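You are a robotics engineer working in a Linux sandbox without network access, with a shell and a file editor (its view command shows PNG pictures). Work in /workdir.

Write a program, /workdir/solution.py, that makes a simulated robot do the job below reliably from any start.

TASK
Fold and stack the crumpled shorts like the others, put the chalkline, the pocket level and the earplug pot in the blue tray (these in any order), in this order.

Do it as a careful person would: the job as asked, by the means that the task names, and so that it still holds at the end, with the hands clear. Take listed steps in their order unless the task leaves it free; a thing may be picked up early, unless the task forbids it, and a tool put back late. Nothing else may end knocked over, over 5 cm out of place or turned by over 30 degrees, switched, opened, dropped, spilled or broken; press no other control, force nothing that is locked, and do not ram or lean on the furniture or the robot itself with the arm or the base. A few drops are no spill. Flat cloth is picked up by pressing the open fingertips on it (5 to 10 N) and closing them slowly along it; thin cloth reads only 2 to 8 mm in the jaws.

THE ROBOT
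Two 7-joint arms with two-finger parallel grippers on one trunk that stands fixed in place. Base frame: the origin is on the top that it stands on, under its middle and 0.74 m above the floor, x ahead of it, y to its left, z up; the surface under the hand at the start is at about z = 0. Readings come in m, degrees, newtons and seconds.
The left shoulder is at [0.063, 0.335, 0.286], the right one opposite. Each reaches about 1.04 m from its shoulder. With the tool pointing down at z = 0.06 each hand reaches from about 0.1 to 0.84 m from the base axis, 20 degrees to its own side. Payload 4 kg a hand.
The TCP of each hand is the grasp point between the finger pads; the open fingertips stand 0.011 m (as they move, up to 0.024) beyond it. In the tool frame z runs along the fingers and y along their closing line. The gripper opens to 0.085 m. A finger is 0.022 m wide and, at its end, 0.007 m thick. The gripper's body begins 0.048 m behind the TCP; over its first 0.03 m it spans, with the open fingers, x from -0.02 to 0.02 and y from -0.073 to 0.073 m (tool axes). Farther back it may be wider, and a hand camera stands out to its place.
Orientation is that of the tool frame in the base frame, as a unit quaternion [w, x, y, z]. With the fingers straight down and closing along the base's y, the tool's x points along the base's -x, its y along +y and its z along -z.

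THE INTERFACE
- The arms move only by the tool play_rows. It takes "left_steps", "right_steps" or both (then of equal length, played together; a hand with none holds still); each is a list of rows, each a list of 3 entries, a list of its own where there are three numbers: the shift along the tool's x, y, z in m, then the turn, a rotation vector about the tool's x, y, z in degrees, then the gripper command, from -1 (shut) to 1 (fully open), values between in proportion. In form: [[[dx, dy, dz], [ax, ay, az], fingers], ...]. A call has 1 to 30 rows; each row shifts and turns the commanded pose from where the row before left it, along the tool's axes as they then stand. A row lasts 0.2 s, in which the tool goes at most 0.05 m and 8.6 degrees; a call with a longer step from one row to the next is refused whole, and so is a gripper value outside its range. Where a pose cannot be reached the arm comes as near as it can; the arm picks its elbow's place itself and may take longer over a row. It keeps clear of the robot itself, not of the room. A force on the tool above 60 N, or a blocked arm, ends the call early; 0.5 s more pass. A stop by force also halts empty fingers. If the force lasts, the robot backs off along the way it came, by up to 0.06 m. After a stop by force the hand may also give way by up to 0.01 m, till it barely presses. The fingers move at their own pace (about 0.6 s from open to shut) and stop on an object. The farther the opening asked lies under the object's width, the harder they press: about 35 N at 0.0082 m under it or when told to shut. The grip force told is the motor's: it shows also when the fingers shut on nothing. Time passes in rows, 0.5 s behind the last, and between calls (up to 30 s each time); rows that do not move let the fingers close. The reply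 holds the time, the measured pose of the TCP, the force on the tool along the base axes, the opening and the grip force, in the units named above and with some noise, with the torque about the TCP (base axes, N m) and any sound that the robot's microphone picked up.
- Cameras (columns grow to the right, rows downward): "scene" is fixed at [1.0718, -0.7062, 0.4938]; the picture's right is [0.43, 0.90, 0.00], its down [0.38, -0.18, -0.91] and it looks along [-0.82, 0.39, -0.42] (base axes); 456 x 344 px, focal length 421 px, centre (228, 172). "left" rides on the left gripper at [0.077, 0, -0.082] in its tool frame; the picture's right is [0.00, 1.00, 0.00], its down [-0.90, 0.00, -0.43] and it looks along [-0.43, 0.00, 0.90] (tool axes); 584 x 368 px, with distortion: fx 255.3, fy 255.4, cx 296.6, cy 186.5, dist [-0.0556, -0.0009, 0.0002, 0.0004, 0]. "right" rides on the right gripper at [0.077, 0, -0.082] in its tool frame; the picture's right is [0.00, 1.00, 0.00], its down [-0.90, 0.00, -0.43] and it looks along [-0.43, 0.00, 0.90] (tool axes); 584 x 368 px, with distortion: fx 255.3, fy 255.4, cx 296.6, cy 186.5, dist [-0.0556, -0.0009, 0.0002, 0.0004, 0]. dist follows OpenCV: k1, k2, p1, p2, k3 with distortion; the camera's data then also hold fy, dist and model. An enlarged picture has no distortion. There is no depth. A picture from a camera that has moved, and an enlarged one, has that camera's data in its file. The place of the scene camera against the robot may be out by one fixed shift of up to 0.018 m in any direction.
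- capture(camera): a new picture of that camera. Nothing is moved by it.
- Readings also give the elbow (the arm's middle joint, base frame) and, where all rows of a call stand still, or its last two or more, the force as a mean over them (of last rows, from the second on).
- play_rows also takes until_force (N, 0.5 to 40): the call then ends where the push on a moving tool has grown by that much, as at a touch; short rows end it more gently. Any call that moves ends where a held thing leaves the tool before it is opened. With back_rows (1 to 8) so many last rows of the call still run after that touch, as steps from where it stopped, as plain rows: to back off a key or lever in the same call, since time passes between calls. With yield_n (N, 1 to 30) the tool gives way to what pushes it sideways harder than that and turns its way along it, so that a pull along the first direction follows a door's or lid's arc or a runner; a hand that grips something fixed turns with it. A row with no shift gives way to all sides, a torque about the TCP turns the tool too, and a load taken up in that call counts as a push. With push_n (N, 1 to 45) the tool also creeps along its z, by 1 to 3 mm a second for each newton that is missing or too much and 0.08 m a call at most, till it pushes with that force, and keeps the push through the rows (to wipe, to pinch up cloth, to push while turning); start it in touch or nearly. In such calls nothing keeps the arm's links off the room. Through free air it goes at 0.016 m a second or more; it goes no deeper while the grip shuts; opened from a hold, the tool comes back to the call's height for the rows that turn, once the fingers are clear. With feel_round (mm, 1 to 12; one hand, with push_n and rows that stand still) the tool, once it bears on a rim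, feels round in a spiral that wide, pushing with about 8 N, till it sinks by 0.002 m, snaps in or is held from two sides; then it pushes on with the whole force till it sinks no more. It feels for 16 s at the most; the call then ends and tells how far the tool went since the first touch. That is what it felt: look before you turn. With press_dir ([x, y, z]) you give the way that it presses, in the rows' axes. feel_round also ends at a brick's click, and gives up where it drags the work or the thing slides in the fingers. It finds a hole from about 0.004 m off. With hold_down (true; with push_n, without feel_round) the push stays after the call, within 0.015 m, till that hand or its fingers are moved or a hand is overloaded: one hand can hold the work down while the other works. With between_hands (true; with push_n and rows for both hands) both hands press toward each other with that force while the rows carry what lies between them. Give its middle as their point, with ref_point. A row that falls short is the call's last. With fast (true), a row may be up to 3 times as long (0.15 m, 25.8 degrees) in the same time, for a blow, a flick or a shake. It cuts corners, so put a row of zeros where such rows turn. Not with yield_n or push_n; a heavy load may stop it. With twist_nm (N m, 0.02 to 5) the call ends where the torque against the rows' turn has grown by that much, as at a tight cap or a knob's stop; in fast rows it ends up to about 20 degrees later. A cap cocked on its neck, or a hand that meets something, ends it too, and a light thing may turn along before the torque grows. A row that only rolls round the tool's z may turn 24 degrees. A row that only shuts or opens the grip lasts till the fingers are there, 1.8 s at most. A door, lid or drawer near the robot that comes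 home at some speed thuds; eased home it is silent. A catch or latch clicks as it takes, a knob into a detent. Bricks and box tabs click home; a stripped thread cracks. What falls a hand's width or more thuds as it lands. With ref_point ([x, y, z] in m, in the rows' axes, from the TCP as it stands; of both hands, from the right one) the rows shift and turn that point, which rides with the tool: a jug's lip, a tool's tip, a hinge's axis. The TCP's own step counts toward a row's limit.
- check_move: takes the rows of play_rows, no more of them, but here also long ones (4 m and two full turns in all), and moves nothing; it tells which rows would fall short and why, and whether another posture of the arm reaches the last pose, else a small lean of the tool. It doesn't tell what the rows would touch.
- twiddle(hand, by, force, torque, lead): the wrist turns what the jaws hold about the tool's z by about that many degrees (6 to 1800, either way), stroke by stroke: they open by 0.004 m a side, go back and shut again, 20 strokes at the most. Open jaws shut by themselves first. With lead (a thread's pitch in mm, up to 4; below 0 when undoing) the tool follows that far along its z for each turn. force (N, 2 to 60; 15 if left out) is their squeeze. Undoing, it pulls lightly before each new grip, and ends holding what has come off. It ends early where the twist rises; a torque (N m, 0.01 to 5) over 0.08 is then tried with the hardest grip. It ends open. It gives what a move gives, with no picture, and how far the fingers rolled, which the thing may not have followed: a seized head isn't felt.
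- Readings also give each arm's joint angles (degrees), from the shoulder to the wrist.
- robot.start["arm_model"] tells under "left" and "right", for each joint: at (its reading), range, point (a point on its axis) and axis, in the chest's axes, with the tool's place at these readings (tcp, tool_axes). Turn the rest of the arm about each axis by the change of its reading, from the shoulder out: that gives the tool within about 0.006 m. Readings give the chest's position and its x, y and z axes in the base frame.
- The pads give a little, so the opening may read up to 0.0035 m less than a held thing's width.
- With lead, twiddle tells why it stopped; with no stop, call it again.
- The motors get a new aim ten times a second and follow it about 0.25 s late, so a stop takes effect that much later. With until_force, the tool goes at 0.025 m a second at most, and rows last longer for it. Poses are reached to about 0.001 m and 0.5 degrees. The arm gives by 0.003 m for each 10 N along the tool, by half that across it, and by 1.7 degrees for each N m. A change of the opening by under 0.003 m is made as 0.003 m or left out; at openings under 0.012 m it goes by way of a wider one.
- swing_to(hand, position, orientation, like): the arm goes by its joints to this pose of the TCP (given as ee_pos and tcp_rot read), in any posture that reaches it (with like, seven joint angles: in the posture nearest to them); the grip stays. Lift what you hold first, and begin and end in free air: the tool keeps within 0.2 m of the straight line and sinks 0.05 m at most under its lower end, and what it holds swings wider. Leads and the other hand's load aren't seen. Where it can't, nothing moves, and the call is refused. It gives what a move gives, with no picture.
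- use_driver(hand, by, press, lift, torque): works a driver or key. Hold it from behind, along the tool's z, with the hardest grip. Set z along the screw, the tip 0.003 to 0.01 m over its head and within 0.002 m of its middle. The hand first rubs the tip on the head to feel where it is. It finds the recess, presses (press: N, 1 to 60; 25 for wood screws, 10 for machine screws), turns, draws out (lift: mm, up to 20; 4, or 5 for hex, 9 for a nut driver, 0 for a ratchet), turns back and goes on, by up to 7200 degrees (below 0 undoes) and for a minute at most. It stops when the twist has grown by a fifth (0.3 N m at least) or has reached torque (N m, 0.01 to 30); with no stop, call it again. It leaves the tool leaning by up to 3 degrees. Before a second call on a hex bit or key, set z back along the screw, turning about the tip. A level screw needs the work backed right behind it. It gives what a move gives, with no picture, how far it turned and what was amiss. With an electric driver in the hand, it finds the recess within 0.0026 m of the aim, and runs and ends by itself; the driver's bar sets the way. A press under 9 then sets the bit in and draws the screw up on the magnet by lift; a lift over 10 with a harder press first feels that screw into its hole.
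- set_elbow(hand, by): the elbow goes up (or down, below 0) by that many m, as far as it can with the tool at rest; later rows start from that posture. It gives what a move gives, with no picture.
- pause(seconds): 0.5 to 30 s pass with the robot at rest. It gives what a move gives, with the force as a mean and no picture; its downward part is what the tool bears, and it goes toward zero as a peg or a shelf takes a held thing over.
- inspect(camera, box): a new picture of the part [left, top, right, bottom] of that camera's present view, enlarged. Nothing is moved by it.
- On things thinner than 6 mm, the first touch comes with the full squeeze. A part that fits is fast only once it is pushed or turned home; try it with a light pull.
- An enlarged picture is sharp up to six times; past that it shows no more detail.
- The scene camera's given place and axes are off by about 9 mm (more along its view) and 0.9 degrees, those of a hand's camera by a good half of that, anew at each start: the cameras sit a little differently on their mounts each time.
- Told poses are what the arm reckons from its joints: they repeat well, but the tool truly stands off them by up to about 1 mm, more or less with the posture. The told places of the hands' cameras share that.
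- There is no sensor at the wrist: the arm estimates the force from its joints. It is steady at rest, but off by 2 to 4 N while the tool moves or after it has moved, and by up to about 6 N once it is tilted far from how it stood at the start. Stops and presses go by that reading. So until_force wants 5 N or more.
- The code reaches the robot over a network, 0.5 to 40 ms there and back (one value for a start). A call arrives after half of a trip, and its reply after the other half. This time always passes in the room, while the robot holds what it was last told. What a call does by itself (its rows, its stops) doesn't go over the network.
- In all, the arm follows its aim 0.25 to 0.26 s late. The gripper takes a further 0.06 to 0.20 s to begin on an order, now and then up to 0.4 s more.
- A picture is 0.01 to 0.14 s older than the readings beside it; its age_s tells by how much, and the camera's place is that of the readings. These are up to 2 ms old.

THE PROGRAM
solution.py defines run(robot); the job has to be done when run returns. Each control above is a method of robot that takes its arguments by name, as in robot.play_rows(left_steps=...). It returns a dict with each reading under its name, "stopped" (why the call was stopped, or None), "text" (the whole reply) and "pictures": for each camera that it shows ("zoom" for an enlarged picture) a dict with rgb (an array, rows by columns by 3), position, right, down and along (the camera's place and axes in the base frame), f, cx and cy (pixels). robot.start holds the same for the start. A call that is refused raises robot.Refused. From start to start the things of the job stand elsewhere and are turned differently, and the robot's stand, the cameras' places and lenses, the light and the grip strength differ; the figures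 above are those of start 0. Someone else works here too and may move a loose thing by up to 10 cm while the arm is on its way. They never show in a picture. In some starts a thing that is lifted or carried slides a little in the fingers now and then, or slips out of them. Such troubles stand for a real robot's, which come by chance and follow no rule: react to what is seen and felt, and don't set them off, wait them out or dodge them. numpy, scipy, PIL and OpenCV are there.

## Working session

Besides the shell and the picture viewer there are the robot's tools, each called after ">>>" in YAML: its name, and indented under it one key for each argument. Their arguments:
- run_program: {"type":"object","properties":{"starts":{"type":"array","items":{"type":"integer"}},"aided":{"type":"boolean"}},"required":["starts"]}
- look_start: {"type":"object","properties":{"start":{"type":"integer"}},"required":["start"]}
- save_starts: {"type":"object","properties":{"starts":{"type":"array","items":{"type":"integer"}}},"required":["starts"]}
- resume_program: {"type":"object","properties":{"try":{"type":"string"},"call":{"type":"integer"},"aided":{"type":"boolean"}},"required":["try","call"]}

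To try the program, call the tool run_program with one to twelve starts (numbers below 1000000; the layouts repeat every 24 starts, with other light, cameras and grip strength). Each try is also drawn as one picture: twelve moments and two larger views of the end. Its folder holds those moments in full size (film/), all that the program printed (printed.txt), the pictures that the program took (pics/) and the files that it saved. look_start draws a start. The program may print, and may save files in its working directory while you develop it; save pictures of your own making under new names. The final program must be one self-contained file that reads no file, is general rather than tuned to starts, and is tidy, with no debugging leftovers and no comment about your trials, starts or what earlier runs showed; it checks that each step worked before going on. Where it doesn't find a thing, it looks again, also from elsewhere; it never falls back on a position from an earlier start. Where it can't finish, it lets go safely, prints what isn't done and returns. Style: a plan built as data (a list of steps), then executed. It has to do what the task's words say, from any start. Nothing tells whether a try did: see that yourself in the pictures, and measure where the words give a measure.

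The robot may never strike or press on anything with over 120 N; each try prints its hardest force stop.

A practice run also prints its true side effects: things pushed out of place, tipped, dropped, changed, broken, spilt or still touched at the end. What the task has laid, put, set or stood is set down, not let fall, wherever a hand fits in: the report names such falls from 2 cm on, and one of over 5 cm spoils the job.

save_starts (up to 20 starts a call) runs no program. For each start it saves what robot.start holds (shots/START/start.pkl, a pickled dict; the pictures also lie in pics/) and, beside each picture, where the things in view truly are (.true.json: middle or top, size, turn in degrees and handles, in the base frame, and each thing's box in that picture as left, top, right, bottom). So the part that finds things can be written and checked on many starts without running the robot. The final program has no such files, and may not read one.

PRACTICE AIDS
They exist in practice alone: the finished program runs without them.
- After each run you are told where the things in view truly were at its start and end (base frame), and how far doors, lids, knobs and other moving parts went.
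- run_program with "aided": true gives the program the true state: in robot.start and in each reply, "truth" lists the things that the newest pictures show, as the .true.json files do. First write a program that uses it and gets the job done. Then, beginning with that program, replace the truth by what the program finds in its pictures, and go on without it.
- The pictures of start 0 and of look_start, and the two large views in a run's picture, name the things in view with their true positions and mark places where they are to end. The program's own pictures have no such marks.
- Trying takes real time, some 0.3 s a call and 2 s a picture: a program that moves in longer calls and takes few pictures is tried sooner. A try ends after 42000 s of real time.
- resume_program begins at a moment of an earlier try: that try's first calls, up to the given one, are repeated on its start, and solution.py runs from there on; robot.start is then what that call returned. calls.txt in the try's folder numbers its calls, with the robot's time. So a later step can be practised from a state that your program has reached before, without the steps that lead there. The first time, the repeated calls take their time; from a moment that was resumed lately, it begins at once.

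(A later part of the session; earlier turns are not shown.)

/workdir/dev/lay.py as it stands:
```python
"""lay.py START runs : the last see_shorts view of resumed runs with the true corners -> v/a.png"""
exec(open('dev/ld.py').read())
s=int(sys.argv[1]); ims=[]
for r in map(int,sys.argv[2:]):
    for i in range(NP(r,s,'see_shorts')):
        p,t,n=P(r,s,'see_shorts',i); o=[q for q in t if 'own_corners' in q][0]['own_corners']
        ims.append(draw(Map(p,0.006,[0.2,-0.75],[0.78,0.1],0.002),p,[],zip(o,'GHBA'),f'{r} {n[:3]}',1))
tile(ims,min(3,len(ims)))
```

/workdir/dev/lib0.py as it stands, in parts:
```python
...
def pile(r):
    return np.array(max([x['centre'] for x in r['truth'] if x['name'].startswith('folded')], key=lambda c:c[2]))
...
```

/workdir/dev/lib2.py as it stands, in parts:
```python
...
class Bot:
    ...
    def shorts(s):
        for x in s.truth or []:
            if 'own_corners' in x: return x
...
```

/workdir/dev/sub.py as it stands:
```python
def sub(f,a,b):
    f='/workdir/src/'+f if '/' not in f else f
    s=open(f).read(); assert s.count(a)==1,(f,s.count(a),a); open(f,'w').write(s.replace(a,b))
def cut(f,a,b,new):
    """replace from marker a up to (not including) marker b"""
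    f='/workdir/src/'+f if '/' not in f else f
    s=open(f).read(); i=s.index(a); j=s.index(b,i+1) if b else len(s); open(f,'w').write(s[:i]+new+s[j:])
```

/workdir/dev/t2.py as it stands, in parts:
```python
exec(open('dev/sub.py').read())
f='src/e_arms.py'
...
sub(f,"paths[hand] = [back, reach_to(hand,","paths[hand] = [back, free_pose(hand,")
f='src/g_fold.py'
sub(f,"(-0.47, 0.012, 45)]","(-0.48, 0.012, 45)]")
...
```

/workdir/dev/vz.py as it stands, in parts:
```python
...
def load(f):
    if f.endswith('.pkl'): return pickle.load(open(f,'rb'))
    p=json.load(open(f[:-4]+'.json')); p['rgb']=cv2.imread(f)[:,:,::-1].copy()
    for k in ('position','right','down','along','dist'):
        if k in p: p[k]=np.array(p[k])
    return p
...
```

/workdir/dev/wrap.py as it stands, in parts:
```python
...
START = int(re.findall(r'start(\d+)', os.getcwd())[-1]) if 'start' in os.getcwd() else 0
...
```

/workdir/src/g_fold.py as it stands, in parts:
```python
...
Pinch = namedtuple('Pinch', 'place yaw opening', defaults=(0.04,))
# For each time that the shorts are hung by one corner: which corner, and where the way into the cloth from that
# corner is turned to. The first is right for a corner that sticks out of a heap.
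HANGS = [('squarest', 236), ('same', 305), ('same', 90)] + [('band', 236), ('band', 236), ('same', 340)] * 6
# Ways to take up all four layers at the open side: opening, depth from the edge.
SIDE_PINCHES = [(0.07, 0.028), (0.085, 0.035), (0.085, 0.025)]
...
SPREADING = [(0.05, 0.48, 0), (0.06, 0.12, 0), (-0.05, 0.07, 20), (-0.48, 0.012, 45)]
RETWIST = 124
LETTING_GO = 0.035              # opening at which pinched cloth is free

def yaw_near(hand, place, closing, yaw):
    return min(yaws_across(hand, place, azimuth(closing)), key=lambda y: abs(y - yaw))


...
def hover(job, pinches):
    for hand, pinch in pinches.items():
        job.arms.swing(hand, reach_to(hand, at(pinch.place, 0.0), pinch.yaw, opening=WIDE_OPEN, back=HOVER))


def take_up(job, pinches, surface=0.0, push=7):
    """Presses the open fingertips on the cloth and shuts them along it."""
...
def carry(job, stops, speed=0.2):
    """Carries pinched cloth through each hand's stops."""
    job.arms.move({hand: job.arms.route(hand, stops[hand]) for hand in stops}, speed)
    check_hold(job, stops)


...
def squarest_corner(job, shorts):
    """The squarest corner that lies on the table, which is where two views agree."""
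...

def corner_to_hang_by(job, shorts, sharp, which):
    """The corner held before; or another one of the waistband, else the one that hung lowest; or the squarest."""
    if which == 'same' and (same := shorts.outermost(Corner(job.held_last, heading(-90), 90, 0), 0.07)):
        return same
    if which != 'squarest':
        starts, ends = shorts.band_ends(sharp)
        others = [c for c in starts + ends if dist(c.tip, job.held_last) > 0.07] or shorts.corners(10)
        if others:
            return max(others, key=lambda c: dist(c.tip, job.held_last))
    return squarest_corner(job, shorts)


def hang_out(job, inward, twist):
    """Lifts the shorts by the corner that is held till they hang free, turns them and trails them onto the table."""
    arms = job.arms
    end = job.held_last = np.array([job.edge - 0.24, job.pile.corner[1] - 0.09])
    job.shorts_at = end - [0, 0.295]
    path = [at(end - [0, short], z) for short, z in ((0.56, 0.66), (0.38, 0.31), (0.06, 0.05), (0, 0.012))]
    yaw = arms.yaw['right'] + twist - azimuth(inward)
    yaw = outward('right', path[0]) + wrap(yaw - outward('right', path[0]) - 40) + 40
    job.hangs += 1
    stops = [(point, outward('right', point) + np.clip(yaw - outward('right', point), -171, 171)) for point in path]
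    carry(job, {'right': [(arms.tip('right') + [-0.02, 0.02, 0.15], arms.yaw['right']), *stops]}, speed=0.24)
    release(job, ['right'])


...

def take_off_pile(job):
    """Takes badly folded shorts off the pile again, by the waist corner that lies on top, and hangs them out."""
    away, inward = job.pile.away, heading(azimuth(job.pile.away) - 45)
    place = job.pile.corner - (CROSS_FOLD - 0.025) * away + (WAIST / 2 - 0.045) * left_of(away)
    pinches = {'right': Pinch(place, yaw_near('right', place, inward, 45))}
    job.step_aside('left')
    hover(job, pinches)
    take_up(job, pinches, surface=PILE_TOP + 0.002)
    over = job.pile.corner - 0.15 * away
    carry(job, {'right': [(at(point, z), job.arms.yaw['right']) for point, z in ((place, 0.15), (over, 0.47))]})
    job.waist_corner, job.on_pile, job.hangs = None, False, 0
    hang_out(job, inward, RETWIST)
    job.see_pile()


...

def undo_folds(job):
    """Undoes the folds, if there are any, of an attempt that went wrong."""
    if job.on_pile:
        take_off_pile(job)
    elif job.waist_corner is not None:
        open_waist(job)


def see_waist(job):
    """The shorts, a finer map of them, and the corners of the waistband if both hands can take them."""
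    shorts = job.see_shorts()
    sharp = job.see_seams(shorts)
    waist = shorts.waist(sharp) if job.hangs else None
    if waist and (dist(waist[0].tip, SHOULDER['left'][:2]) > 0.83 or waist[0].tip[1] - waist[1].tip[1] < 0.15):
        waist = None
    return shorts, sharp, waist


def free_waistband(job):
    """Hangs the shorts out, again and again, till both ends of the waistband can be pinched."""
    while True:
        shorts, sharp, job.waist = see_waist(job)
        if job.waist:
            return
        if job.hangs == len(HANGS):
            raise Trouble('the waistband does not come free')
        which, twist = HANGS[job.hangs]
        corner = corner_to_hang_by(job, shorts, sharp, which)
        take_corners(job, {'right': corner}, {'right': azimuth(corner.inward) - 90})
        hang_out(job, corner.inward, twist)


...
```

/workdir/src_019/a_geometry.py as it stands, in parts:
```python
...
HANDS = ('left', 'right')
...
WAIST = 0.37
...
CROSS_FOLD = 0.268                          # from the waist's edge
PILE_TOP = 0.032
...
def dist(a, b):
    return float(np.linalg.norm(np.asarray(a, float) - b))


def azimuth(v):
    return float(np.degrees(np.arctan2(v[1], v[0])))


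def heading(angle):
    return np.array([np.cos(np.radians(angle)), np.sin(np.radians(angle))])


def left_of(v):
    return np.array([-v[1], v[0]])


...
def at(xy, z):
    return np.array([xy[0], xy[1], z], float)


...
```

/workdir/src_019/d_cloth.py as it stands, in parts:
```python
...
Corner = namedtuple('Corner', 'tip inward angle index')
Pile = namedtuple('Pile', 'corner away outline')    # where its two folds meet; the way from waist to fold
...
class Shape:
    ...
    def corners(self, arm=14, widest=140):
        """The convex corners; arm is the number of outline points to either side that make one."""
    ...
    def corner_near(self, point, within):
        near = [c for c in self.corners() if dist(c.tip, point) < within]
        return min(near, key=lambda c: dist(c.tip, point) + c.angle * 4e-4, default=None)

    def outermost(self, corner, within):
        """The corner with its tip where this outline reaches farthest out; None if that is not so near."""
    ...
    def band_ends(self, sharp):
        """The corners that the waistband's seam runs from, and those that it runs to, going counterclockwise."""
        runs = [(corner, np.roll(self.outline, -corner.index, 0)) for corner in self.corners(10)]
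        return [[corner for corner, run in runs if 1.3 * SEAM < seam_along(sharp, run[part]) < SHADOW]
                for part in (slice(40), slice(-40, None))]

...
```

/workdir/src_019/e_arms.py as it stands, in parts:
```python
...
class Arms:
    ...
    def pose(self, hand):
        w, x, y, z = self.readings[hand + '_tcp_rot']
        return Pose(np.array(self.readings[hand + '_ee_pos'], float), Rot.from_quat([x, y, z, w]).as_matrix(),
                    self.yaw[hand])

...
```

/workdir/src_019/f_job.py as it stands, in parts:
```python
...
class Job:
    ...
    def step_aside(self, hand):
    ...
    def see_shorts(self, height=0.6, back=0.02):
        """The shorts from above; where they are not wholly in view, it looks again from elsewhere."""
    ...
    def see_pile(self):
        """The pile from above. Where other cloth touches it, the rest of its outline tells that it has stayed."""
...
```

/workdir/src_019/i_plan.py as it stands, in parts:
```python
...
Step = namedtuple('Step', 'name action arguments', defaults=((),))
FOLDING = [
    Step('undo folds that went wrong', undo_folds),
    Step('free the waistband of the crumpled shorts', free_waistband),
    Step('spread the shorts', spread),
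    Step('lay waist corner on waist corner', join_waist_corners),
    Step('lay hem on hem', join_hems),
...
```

View /workdir/v/a.png

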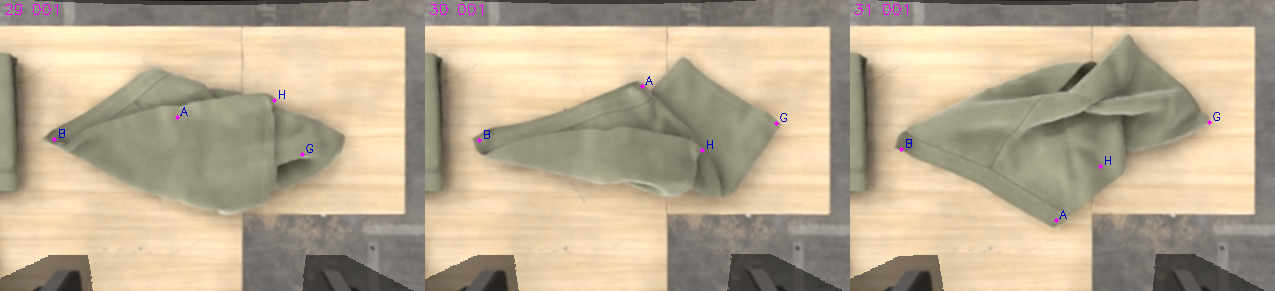

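```bash
cd /workdir
python3 - <<'E'
exec(open('dev/sub.py').read())
cut('g_fold.py','def take_off_pile(job','def see_waist(','''def undo_folds(job):
    """Undoes the folds, if there are any, of an attempt that went wrong: hangs the shorts by their top waist corner."""
    away, corner = job.pile.away, None
    if job.on_pile:
        corner = job.pile.corner - CROSS_FOLD * away + (WAIST / 2 - 0.02) * left_of(away)
    elif job.waist_corner is not None and (seen := job.see_shorts().corner_near(job.waist_corner, 0.06)):
        corner = seen.tip
    if corner is not None:
        inward = heading(azimuth(away) - 45)
        pinch = Pinch(corner + 0.035 * inward, yaw_near('right', corner, inward, 45))
        job.step_aside('left')
        hover(job, {'right': pinch})
        take_up(job, {'right': pinch}, surface=PILE_TOP * job.on_pile + 0.002)
        way = [at(pinch.place, 0.15), at(pinch.place + 0.17 * inward, 0.47)]
        carry(job, {'right': [(point, pinch.yaw) for point in way]})
        job.on_pile, job.waist_corner, job.hangs = False, None, 0
        hang_out(job, inward, BAND_NEAR)
        job.see_pile()
    job.waist_corner = None


''')
sub('g_fold.py',"RETWIST = 124\n","")
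cut('g_fold.py',"# For each time that the shorts are hung","# Ways to take up all four",'''# Where the way into the cloth from a held waist corner is turned to, so that the waistband comes to lie free:
# on the far side if it runs clockwise from that corner, on the near side if it runs counterclockwise.
BAND_FAR, BAND_NEAR = 236, 304
# For each time that the shorts are hung by one corner: which corner, and where the way into the cloth from that
# corner is turned to if the waistband's seam does not tell. The first is right for a corner that sticks out of a heap.
HANGS = [('squarest', BAND_FAR), ('same', BAND_NEAR), ('same', 56)]
HANGS += [('band', BAND_FAR), ('band', BAND_FAR), ('same', 56)] * 5
''')
cut('g_fold.py','def corner_to_hang_by(','def hang_out(','''def corner_to_hang_by(job, shorts, sharp):
    """The corner held before; or another one of the waistband, else the one that hung lowest; or the squarest.

    With it comes the direction to turn it to.
    """
    which, twist = HANGS[job.hangs]
    if which == 'same' and (same := shorts.outermost(Corner(job.held_last, heading(-90), 90, 0), 0.07)):
        return same, twist
    if which != 'squarest':
        starts, ends = shorts.band_ends(sharp)
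        choices = [*product(starts, [BAND_NEAR]), *product(ends, [BAND_FAR])]
        choices = [c for c in choices if dist(c[0].tip, job.held_last) > 0.07] or product(shorts.corners(10), [twist])
        if choice := max(choices, key=lambda c: dist(c[0].tip, job.held_last), default=None):
            return choice
    return squarest_corner(job, shorts), twist


''')
sub('g_fold.py','''        which, twist = HANGS[job.hangs]
        corner = corner_to_hang_by(job, shorts, sharp, which)
''','''        corner, twist = corner_to_hang_by(job, shorts, sharp)
''')
E
grep -n "job.hangs" src/*.py; awk 'length>120' src/*.py
cat > dev/c5.py <<'E'
def configure():
    import json
    g = globals(); S = pickle.load(open(f'/workdir/dev/s{START}.pkl', 'rb'))
    RUN = int(re.findall(r'(\d+)_start', os.getcwd())[-1])
    V = json.load(open('/workdir/dev/var.json')); V = V.get(str(RUN)) or V['*']
    def setup(job):
        arms = job.arms
        arms.mount = S['mount']; job.pile = Pile(*S['pile']); job.edge = S['edge']; job.lane = job.pile.corner[1] - 0.337
        for h in HANDS: arms.yaw[h] = azimuth(arms.pose(h).axes[:, 0])
        job.on_pile = V.get('on_pile', False); job.waist_corner = S['waist']; job.shorts_at = S['waist'] + [0.23, -0.05]
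        job.hangs = 1; job.held_last = np.array([job.edge - 0.24, job.pile.corner[1] - 0.09])
    g['PLAN'] = [Step('setup', setup)] + FOLDING[V.get('first', 0):V.get('last', 7)]; g['FRESH_STARTS'] = V.get('fresh', 0)
    if 'hangs' in V: del HANGS[V['hangs']:]
E
echo '{"32":{"on_pile":true},"*":{"last":2,"hangs":1}}' > dev/var.json; dev/build.sh dev/c5.py
```

```text
src/g_fold.py:105:    which, twist = HANGS[job.hangs]
src/g_fold.py:125:    job.hangs += 1
src/g_fold.py:157:        job.on_pile, job.waist_corner, job.hangs = False, None, 0
src/g_fold.py:167:    waist = shorts.waist(sharp) if job.hangs else None
src/g_fold.py:179:        if job.hangs == len(HANGS):
1440 solution.py
```

>>> resume_program:
  try: "019_start60"
  call: 99
  aided: true

```text
start 60: the program ran to its end; ended at 425 s after 73 calls; force stops 0; side effects: none; picture: runs/032_start60/film.png
truly, at the start (base frame, m): green work shorts middle [0.519, -0.532, 0.033], its own corners (two of the hem, then the upper outer ends) [[0.569, -0.547, 0.001], [0.577, -0.429, 0.001], [0.471, -0.403, 0.003], [0.428, -0.548, 0.003]], the middle of its top edge [0.511, -0.453, 0.001], 18% lying open; chalkline middle [0.163, 0.228, 0.023], turned -96.0 degrees; pocket level middle [0.237, 0.145, 0.019], turned 103.0 degrees; earplug pot middle [0.317, 0.207, 0.029], turned 1.0 degrees; folded green shorts middle [0.531, 0.21, 0.024], turned 91.0 degrees; folded green shorts middle [0.55, 0.225, 0.008], turned 89.0 degrees; pocket job board middle [0.247, 0.291, 0.005], turned 1.0 degrees; blue tray middle [0.245, 0.376, 0.029], turned 1.0 degrees
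truly, at the end (base frame, m): green work shorts middle [0.549, 0.175, 0.042], its own corners (two of the hem, then the upper outer ends) [[0.474, 0.328, 0.034], [0.453, 0.321, 0.043], [0.401, 0.229, 0.034], [0.421, 0.201, 0.05]], the middle of its top edge [0.418, 0.047, 0.035], 30% lying open; chalkline middle [0.163, 0.228, 0.023], turned -96.0 degrees; pocket level middle [0.237, 0.145, 0.019], turned 103.0 degrees; earplug pot middle [0.317, 0.207, 0.029], turned 1.0 degrees; folded green shorts middle [0.531, 0.21, 0.024], turned 91.0 degrees; folded green shorts middle [0.55, 0.225, 0.008], turned 89.0 degrees; pocket job board middle [0.247, 0.291, 0.005], turned 1.0 degrees
```

>>> resume_program:
  try: "019_start60"
  call: 87
  aided: true

```text
start 60: the program ran to its end; ended at 259 s after 18 calls; force stops 0; side effects: none; picture: runs/033_start60/film.png
truly, at the start (base frame, m): green work shorts middle [0.519, -0.532, 0.033], its own corners (two of the hem, then the upper outer ends) [[0.569, -0.547, 0.001], [0.577, -0.429, 0.001], [0.471, -0.403, 0.003], [0.428, -0.548, 0.003]], the middle of its top edge [0.511, -0.453, 0.001], 18% lying open; chalkline middle [0.163, 0.228, 0.023], turned -96.0 degrees; pocket level middle [0.237, 0.145, 0.019], turned 103.0 degrees; earplug pot middle [0.317, 0.207, 0.029], turned 1.0 degrees; folded green shorts middle [0.531, 0.21, 0.024], turned 91.0 degrees; folded green shorts middle [0.55, 0.225, 0.008], turned 89.0 degrees; pocket job board middle [0.247, 0.291, 0.005], turned 1.0 degrees; blue tray middle [0.245, 0.376, 0.029], turned 1.0 degrees
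truly, at the end (base frame, m): green work shorts middle [0.521, -0.313, 0.013], its own corners (two of the hem, then the upper outer ends) [[0.519, -0.63, 0.003], [0.471, -0.314, 0.001], [0.487, -0.022, 0.001], [0.376, -0.329, 0.008]], the middle of its top edge [0.444, -0.183, 0.002], 42% lying open; chalkline middle [0.163, 0.228, 0.023], turned -96.0 degrees; blue tray top [0.245, 0.376, 0.013], turned 1.0 degrees; pocket level middle [0.237, 0.145, 0.019], turned 103.0 degrees; earplug pot middle [0.317, 0.207, 0.029], turned 1.0 degrees; blue tray middle [0.245, 0.376, 0.029], turned 1.0 degrees; pocket job board middle [0.247, 0.291, 0.005], turned 1.0 degrees
```

```bash
cd /workdir; grep -hv "carr\|see_shorts" runs/03[23]_start60/log.txt | cut -c1-170; python3 dev/lay.py 60 32 33
```

```text
  0.0 == setup #0
  0.0 == undo folds that went wrong #0
263.6 took [('r', [0.424, 0.197, 0.038], 46, 0.0028, 32.9)] [(0.04, 46)]
283.0 == free the waistband of the crumpled shorts #13
290.5 waist [(array([ 0.494, -0.002]), -67), (array([ 0.347, -0.321]), 17)] strict
290.5 == spread the shorts #17
310.3 took [('l', [0.498, -0.024, 0.003], -157, 0.0032, 32.3), ('r', [0.36, -0.314, 0.003], -73, 0.0032, 32.8)] [(0.04, -157), (0.04, -73)]
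316.0 span 0.319
322.1 == lay waist corner on waist corner #30
342.5 == lay hem on hem #39
345.2 hems [(array([0.689, 0.003]), -142), (array([ 0.682, -0.237]), 138), (array([ 0.435, -0.506]), 82)]
352.5 took [('r', [0.437, -0.495, 0.002], -8, 0.0028, 32.7)] [(0.04, -8)]
361.8 == fold the shorts across, onto the pile #51
379.4 half 2.2 [ 0.503 -0.259] [ 0.488 -0.001] area 0.114
393.9 took [('r', [0.505, -0.237, 0.009], -88, 0.0071, 26.2), ('l', [0.491, -0.031, 0.005], -88, 0.0103, 30.2)] [(0.05, -88), (0.07, -88)]
409.6 == see that they lie like the others #69
425.2 013_left_check_stack #72 [[0.474, 0.328, 0.034], [0.453, 0.321, 0.043], [0.401, 0.229, 0.034], [0.421, 0.201, 0.05]] [0.418, 0.047, 0.035] 0.069
425.2 rect [[0.453, 0.321, 0.043], [0.418, 0.041, 0.044], [0.667, 0.057, 0.063], [0.665, 0.308, 0.049]]
425.2 014_left_check_stack #73 [[0.474, 0.328, 0.034], [0.453, 0.321, 0.043], [0.401, 0.229, 0.034], [0.421, 0.201, 0.05]] [0.418, 0.047, 0.035] 0.069
425.2 rect [[0.453, 0.321, 0.043], [0.418, 0.041, 0.044], [0.667, 0.057, 0.063], [0.665, 0.308, 0.049]]
425.2 faults 0.014 0.168
425.2 end, real 1543 s
  0.0 == setup #0
  0.0 == undo folds that went wrong #0
232.8 took [('r', [0.274, -0.104, 0.007], 46, 0.0028, 32.8)] [(0.04, 46)]
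252.5 == free the waistband of the crumpled shorts #14
259.2 waist [(array([ 0.495, -0.015]), -68), (array([ 0.367, -0.32 ]), 16)] strict
259.2 end, real 327 s
```

View /workdir/v/a.png

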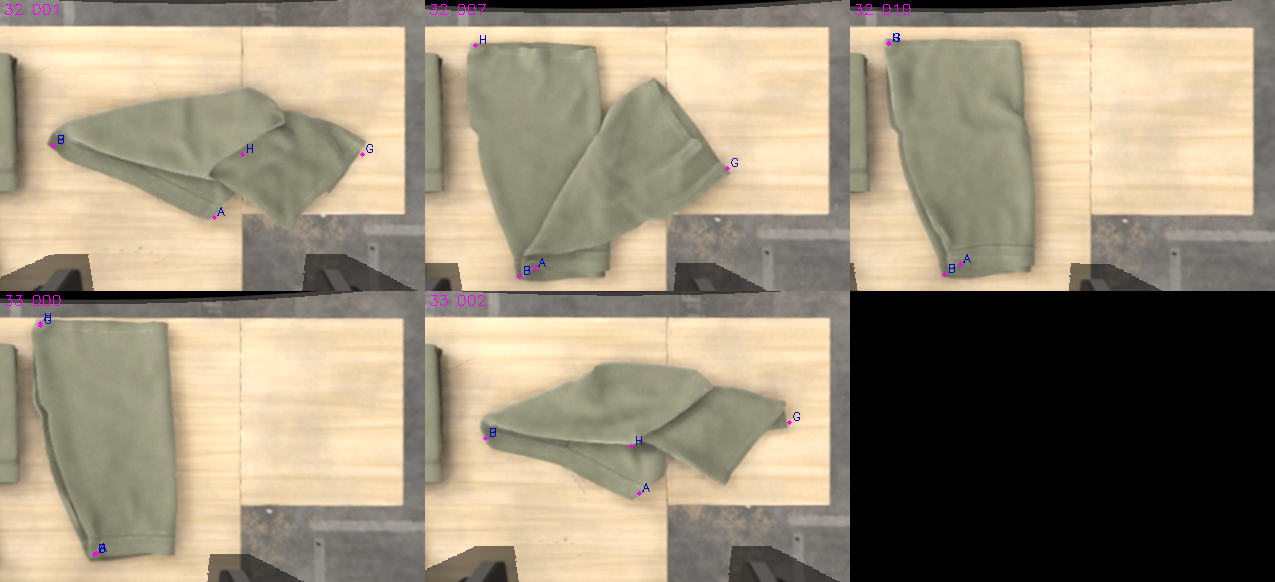

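```bash
cd /workdir && cat dev/build.sh && dev/build.sh && wc solution.py && awk 'length>120' solution.py | head && python3 -m pyflakes solution.py 2>&1 | head; wc -l src/*.py
```

```text
#!/bin/sh
# build.sh [config.py] : dev build with wrapper, or final build without
cd /workdir
if [ -n "$1" ]; then cat src/*.py dev/wrap.py $1 > solution.py; else cat src/*.py > solution.py; fi
python3 -c "import solution" && wc -l solution.py
1348 solution.py
 1348  8155 66465 solution.py
python3.13: No module named pyflakes
   87 src/a_geometry.py
  100 src/b_camera.py
   57 src/c_map.py
  172 src/d_cloth.py
  187 src/e_arms.py
  128 src/f_job.py
  355 src/g_fold.py
  195 src/h_things.py
   67 src/i_plan.py
 1348 total
```

```bash
cd /workdir && cat src/g_fold.py | head -420
```

```text
# ---------------------------------------------------------------- folding

Pinch = namedtuple('Pinch', 'place yaw opening', defaults=(0.04,))
# Where the way into the cloth from a held waist corner is turned to, so that the waistband comes to lie free:
# on the far side if it runs clockwise from that corner, on the near side if it runs counterclockwise.
BAND_FAR, BAND_NEAR = 236, 304
# For each time that the shorts are hung by one corner: which corner, and where the way into the cloth from that
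# corner is turned to if the waistband's seam does not tell. The first is right for a corner that sticks out of a heap.
HANGS = [('squarest', BAND_FAR), ('same', BAND_NEAR), ('same', 56)]
HANGS += [('band', BAND_FAR), ('band', BAND_FAR), ('same', 56)] * 5
# Ways to take up all four layers at the open side: opening, depth from the edge.
SIDE_PINCHES = [(0.07, 0.028), (0.085, 0.035), (0.085, 0.025)]
# The hands' way while they spread the shorts: distance beyond the table's edge, height, turn of the corners.
SPREADING = [(0.05, 0.48, 0), (0.06, 0.12, 0), (-0.05, 0.07, 20), (-0.48, 0.012, 45)]
LETTING_GO = 0.035              # opening at which pinched cloth is free


def yaw_near(hand, place, closing, yaw):
    return min(yaws_across(hand, place, azimuth(closing)), key=lambda y: abs(y - yaw))


def corner_pinch(hand, corner, yaw):
    """Closes along the corner's middle line, one finger on the table and one on the cloth."""
    place = corner.tip + 0.012 * corner.inward
    return Pinch(place, yaw_near(hand, place, corner.inward, yaw))


def pinch_pose(hand, pinch, height):
    """The pose of a pinch with the lowest edge of the open fingers at a height."""
    pose = reach_to(hand, at(pinch.place, 0.005), pinch.yaw, way=heading(pinch.yaw), opening=pinch.opening)
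    return lowest_at(pose, pinch.opening, height)


def hover(job, pinches):
    for hand, pinch in pinches.items():
        job.arms.swing(hand, reach_to(hand, at(pinch.place, 0.0), pinch.yaw, opening=WIDE_OPEN, back=HOVER))


def take_up(job, pinches, surface=0.0, push=7):
    """Presses the open fingertips on the cloth and shuts them along it."""
    arms = job.arms
    arms.opening.update({hand: pinch.opening for hand, pinch in pinches.items()})
    arms.move({hand: [pinch_pose(hand, p, surface + z) for z in (0.08, 0.03)] for hand, p in pinches.items()})
    arms.move({hand: [pinch_pose(hand, p, surface + 0.008)] for hand, p in pinches.items()}, speed=0.1)
    rows = {hand: [arms.row(hand, (1e-4 * way, 0, 0)) for way in (1, -1)] for hand in pinches}
    arms.opening.update(dict.fromkeys(pinches, 0.0))
    arms.play({hand: rows[hand] + [arms.row(hand, (1e-4 * way, 0, 0)) for way in (1, -1, 1, -1)] for hand in pinches},
              push_n=push)
    check_hold(job, pinches)


def check_hold(job, hands):
    for hand in hands:
        if job.arms.width(hand) < 0.0008:
            raise Trouble(f'the {hand} hand holds no cloth')


def take_corners(job, corners, yaws):
    """Hovers over corners, makes sure that they are still there and pinches them."""
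    hover(job, {hand: corner_pinch(hand, corner, yaws[hand]) for hand, corner in corners.items()})
    seen = {hand: job.see_corner(hand, corner) for hand, corner in corners.items()}
    if None in seen.values():
        raise Trouble('a corner of the shorts is no longer where it was seen')
    take_up(job, {hand: corner_pinch(hand, corner, yaws[hand]) for hand, corner in seen.items()})


def carry(job, stops, speed=0.2):
    """Carries pinched cloth through each hand's stops."""
    job.arms.move({hand: job.arms.route(hand, stops[hand]) for hand in stops}, speed)
    check_hold(job, stops)


def release(job, hands):
    job.arms.fingers(hands, LETTING_GO, rows=3)
    job.arms.withdraw(hands)


def draw_taut(job, most):
    """Moves the hands apart till the cloth between them pulls, and gives their distance."""
    arms = job.arms
    apart = arms.tip('left') - arms.tip('right')
    more = unit(apart) * (most - np.linalg.norm(apart)) / 2
    arms.move({'left': [arms.shifted('left', more)], 'right': [arms.shifted('right', -more)]}, 0.025, until_force=6)
    check_hold(job, HANDS)
    return dist(arms.tip('left'), arms.tip('right'))


def squarest_corner(job, shorts):
    """The squarest corner that lies on the table, which is where two views agree."""
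    height = min(0.2 + 1.35 * shorts.radius, 0.6)
    first, second = (job.see_shorts(height, back).corners(10) for back in (0.0, 0.12))
    if not first or not second:
        raise Trouble('the shorts show no corner')
    pairs = [(c, min(second, key=lambda d: dist(c.tip, d.tip))) for c in first]
    return min(pairs, key=lambda p: abs((p[0].angle + p[1].angle) / 2 - 90) + 2000 * dist(p[0].tip, p[1].tip))[0]


def corner_to_hang_by(job, shorts, sharp):
    """The corner held before; or another one of the waistband, else the one that hung lowest; or the squarest.

    With it comes the direction to turn it to.
    """
    which, twist = HANGS[job.hangs]
    if which == 'same' and (same := shorts.outermost(Corner(job.held_last, heading(-90), 90, 0), 0.07)):
        return same, twist
    if which != 'squarest':
        starts, ends = shorts.band_ends(sharp)
        choices = [*product(starts, [BAND_NEAR]), *product(ends, [BAND_FAR])]
        choices = [c for c in choices if dist(c[0].tip, job.held_last) > 0.07] or product(shorts.corners(10), [twist])
        if choice := max(choices, key=lambda c: dist(c[0].tip, job.held_last), default=None):
            return choice
    return squarest_corner(job, shorts), twist


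def hang_out(job, inward, twist):
    """Lifts the shorts by the corner that is held till they hang free, turns them and trails them onto the table."""
    arms = job.arms
    end = job.held_last = np.array([job.edge - 0.24, job.pile.corner[1] - 0.09])
    job.shorts_at = end - [0, 0.295]
    path = [at(end - [0, short], z) for short, z in ((0.56, 0.66), (0.38, 0.31), (0.06, 0.05), (0, 0.012))]
    yaw = arms.yaw['right'] + twist - azimuth(inward)
    yaw = outward('right', path[0]) + wrap(yaw - outward('right', path[0]) - 40) + 40
    job.hangs += 1
    stops = [(point, outward('right', point) + np.clip(yaw - outward('right', point), -171, 171)) for point in path]
    carry(job, {'right': [(arms.tip('right') + [-0.02, 0.02, 0.15], arms.yaw['right']), *stops]}, speed=0.24)
    release(job, ['right'])


def trail_down(job, hands):
    """Lifts held cloth clear of everything and trails it onto the free part of the table."""
    arms = job.arms
    tips = {hand: arms.tip(hand) for hand in hands}
    shift = job.lane - np.mean([tip[1] for tip in tips.values()])
    job.shorts_at, job.waist_corner, job.on_pile = np.array([job.edge - 0.25, job.lane]), None, False
    way = [(job.edge - 0.04, 0.55), (job.edge - 0.04, 0.42), (job.edge - 0.44, 0.015)]
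    carry(job, {hand: [(point, arms.yaw[hand]) for point in (at(tip, 0.55), *([x, tip[1] + shift, z] for x, z in way))]
                for hand, tip in tips.items()})


def undo_folds(job):
    """Undoes the folds, if there are any, of an attempt that went wrong: hangs the shorts by their top waist corner."""
    away, corner = job.pile.away, None
    if job.on_pile:
        corner = job.pile.corner - CROSS_FOLD * away + (WAIST / 2 - 0.02) * left_of(away)
    elif job.waist_corner is not None and (seen := job.see_shorts().corner_near(job.waist_corner, 0.06)):
        corner = seen.tip
    if corner is not None:
        inward = heading(azimuth(away) - 45)
        pinch = Pinch(corner + 0.035 * inward, yaw_near('right', corner, inward, 45))
        job.step_aside('left')
        hover(job, {'right': pinch})
        take_up(job, {'right': pinch}, surface=PILE_TOP * job.on_pile + 0.002)
        way = [at(pinch.place, 0.15), at(pinch.place + 0.17 * inward, 0.47)]
        carry(job, {'right': [(point, pinch.yaw) for point in way]})
        job.on_pile, job.waist_corner, job.hangs = False, None, 0
        hang_out(job, inward, BAND_NEAR)
        job.see_pile()
    job.waist_corner = None


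def see_waist(job):
    """The shorts, a finer map of them, and the corners of the waistband if both hands can take them."""
    shorts = job.see_shorts()
    sharp = job.see_seams(shorts)
    waist = shorts.waist(sharp) if job.hangs else None
    if waist and (dist(waist[0].tip, SHOULDER['left'][:2]) > 0.83 or waist[0].tip[1] - waist[1].tip[1] < 0.15):
        waist = None
    return shorts, sharp, waist


def free_waistband(job):
    """Hangs the shorts out, again and again, till both ends of the waistband can be pinched."""
    while True:
        shorts, sharp, job.waist = see_waist(job)
        if job.waist:
            return
        if job.hangs == len(HANGS):
            raise Trouble('the waistband does not come free')
        corner, twist = corner_to_hang_by(job, shorts, sharp)
        take_corners(job, {'right': corner}, {'right': azimuth(corner.inward) - 90})
        hang_out(job, corner.inward, twist)


def spread(job):
    """Hangs the shorts by both waist corners and draws them flat over the table's edge. The hands hold on."""
    arms = job.arms
    waist, job.waist = job.waist or see_waist(job)[2], None
    if not waist:
        raise Unfolded('the waistband does not lie free')
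    job.step_aside('right')
    take_corners(job, dict(zip(HANDS, waist)), {'left': -70, 'right': -80})
    side = {'left': 1, 'right': -1}
    job.shorts_at = np.array([job.edge - 0.25, job.lane])
    carry(job, {hand: [(arms.tip(hand) + [0, 0, 0.1], arms.yaw[hand]),
                       ([job.edge - 0.1, job.lane + side[hand] * 0.15, 0.52], -90)] for hand in HANDS}, speed=0.24)
    taut = draw_taut(job, WAIST + 0.01)
    span = min(taut, WAIST - 0.01) - 0.006
    carry(job, {hand: [([job.edge + x, job.lane + side[hand] * span / 2, z], -90 - side[hand] * turn)
                       for x, z, turn in SPREADING] for hand in HANDS})
    if not WAIST - 0.055 < taut < WAIST + 0.005:
        raise Unfolded('the hands did not hold the ends of the waistband')


def join_waist_corners(job):
    """Lets go of the left waist corner and lays the right one on it."""
    arms = job.arms
    if arms.opening['right'] > 0:
        raise Unfolded('the waistband has been let go')
    pinched = arms.tip('left')[:2]
    job.shorts_at = pinched + [0.22, -0.1]
    release(job, ['left'])
    job.step_aside('left')
    lay_corner(job, pinched - [0.004, 0.016], 90, 0.1, heading(135))
    job.waist_corner = pinched + 0.016 * heading(135)


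def lay_corner(job, goal, turn, height, outward_way):
    """Carries the corner in the right hand in a low arc to a goal, turning it on the way, and lets it go.

    The open fingers leave outward just over the cloth, and so turn down the tip that was pinched.
    """
    arms = job.arms
    start, yaw = arms.tip('right'), arms.yaw['right']
    carry(job, {'right': [(at(mix(start[:2], goal, share), z), yaw + turn * share)
                          for share, z in ((0.28, height), (0.7, height + 0.01), (1, 0.017))]})
    arms.fingers(['right'], LETTING_GO, rows=3)
    sweep = [arms.pose('right'), *arms.route('right', [(at(goal + 0.045 * outward_way, 0.017), yaw + turn)])]
    arms.move({'right': [lowest_at(pose, LETTING_GO, 0.015) for pose in sweep]}, speed=0.08)
    arms.withdraw(['right'])


def hem_corners(job, shorts):
    """The hem corners, outer and inner, of the leg that lies underneath, and the outer one of the leg on top."""
    waist = job.waist_corner
    ends = [c for c in shorts.corners(14, 125) if SIDE - 0.07 < dist(c.tip, waist) < SIDE + 0.05]
    ends.sort(key=lambda c: azimuth(c.tip - waist))
    if len(ends) < 3 or dist(ends[-1].tip, waist + [LENGTH, FLARE]) > 0.1:
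        raise Unfolded('the legs do not lie side by side')
    upper, *inner, lower = ends
    if all(abs(dist(c.tip, upper.tip) - HEM) > 0.04 for c in inner):
        raise Unfolded('the upper leg does not lie flat')
    return lower, min(inner, key=lambda c: abs(dist(c.tip, lower.tip) - HEM + 0.04)), upper


def stroke_out(job, outer, inner):
    """Strokes outward across the lower leg, to turn back its side where that lies folded over."""
    arms, across = job.arms, unit(outer.tip - inner.tip)
    far = min(HEM - 0.025 - dist(outer.tip, inner.tip), job.pile.corner[1] - 0.055 - outer.tip[1])
    strokes = [Pinch(outer.tip + 0.085 * left_of(across) + out * across, azimuth(across), WIDE_OPEN)
               for out in (-0.11, far)]
    hover(job, {'right': strokes[0]})
    arms.move({'right': [pinch_pose('right', strokes[0], z) for z in (0.08, 0.02)]})
    arms.move({'right': [pinch_pose('right', stroke, 0.006) for stroke in strokes]}, speed=0.08)
    arms.withdraw(['right'])


def join_hems(job):
    """Lays the hem corner of the upper leg on that of the lower one, once that leg lies at its full width."""
    for _ in range(3):
        shorts = job.see_shorts()
        lower, inner, upper = hem_corners(job, shorts)
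        if dist(lower.tip, inner.tip) > HEM - 0.03:
            break
        stroke_out(job, lower, inner)
    else:
        raise Unfolded('the lower leg stays folded over')
    side = shorts.outline[np.linalg.norm(shorts.outline - lower.tip, axis=1) < 0.1, 1].max()
    take_corners(job, {'right': upper}, {'right': 30})
    job.shorts_at = job.waist_corner + [LENGTH / 2, -0.05]
    lay_corner(job, np.array([lower.tip[0] - 0.008, side - 0.009]), wrap(38 - azimuth(upper.inward)), 0.12, heading(38))


def measure_half(job, shorts):
    """The way down the legs, and the two ends of the line where the lengthwise fold is to be folded across."""
    outline, waist = shorts.outline, job.waist_corner
    outer, inner = (shorts.corner_near(waist - [0, y], 0.06) for y in (0, WAIST / 2))
    if not outer or not inner or not 0.088 < shorts.area < 0.135:
        raise Unfolded('the shorts do not lie folded lengthwise')
    point, way = fit_line(np.roll(outline, -inner.index, 0)[10:130], [1, 0])
    along, across = ((outline - point) @ np.array([way, left_of(way)]).T).T
    along -= np.percentile(along[(across > 0.02) & (across < 0.16) & (along < 0)], 30)
    if not (LENGTH - 0.04 < along.max() < LENGTH + 0.04 and 0.24 < np.ptp(across) < 0.33):
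        raise Unfolded('the lengthwise fold is not of the right size')
    line = np.flatnonzero(np.abs(along - CROSS_FOLD) < 0.004)
    return way, outline[line[np.argmin(across[line])]], outline[line[np.argmax(across[line])]]


def stack(job):
    """Lifts the half-folded shorts at the cross fold and lays them on the pile, legs under and waist on top."""
    arms = job.arms
    if job.on_pile:                     # they slipped out as they were laid; the next step judges them
        return
    if job.waist_corner is None:
        raise Unfolded('the lengthwise fold has come undone')
    job.step_aside('right')
    job.see_pile()
    for opening, depth in SIDE_PINCHES:
        way, closed_end, open_end = measure_half(job, job.see_shorts())
        across = left_of(way)
        right, left = closed_end + 0.02 * across, open_end - depth * across
        pinches = {'right': Pinch(right, yaw_near('right', right, way, -90), 0.05),
                   'left': Pinch(left, yaw_near('left', left, way, -45), opening)}
        hover(job, pinches)
        take_up(job, pinches, surface=0.004)
        if arms.width('left') > 0.0048:
            break
        release(job, HANDS)
    else:
        raise Trouble('not all layers come up at the open side')
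    lay_on_pile(job, azimuth(way), (arms.tip('right')[:2] - closed_end) @ across)


def lay_on_pile(job, lay, margin):
    """Lays the shorts, held at the cross fold, on the pile; margin is from the right hand to the centre fold."""
    arms, pile = job.arms, job.pile
    offsets = {'right': margin, 'left': margin + dist(arms.tip('left'), arms.tip('right'))}
    path = [(0.28, 0.31), (0.275, 0.245), (0.23, 0.175), (0.05, 0.03), (0.015, 0.016)]
    stops = {}
    for hand in HANDS:
        end = pile.corner + left_of(pile.away) * offsets[hand] - pile.away * 0.008 * (hand == 'left')
        yaw = arms.yaw[hand] + azimuth(pile.away) - lay
        stops[hand] = [(arms.tip(hand) + [0, 0, 0.3], arms.yaw[hand])]
        stops[hand] += [(at(end - pile.away * short, PILE_TOP + z), yaw) for short, z in path]
    carry(job, {hand: stops[hand][:2] for hand in HANDS})
    job.on_pile = True
    carry(job, {hand: stops[hand][2:] for hand in HANDS}, speed=0.15)
    release(job, HANDS)


def measure_stack(job):
    """How far the shorts stand out over the pile, and how plainly their waistband shows where the pile's did."""
    pile, middle = job.pile, job.pile.outline.mean(0)
    picture = job.arms.look('left', middle + [0, -0.03], 0.45)
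    view = Map(picture, PILE_TOP + 0.01, middle - 0.3, middle + 0.3)
    cloth = [patch for patch in view.patches(view.cloth(), 0.03) if view.sample(patch, [middle])[0] > 0.5]
    if not cloth:
        raise Trouble('the pile is not seen')
    hull = cv2.convexHull((pile.outline * 1000).astype('f4'))
    outline = view.outline(cloth[0])
    sides = outline[(pile.corner - outline) @ pile.away < CROSS_FOLD - 0.025]       # the seam tells of the waist's edge
    standing_out = max(-cv2.pointPolygonTest(hull, point.tolist(), True) for point in sides * 1000)
    top = job.close_up('left', picture, pile.outline, PILE_TOP + 0.025)
    fold = pile.corner + np.arange(0.16, 0.02, -0.002)[:, None] * left_of(pile.away)
    return standing_out / 1000, max(seam_along(top, fold - (CROSS_FOLD + more) * pile.away) for more in (0, 0.012))


def check_stack(job):
    job.step_aside('right')
    standing_out, seam = measure_stack(job)
    if standing_out > 0.028:
        raise Unfolded('the shorts stand out over the pile')
    if seam < SEAM:
        raise Unfolded('the waistband does not show on top of the pile')
```

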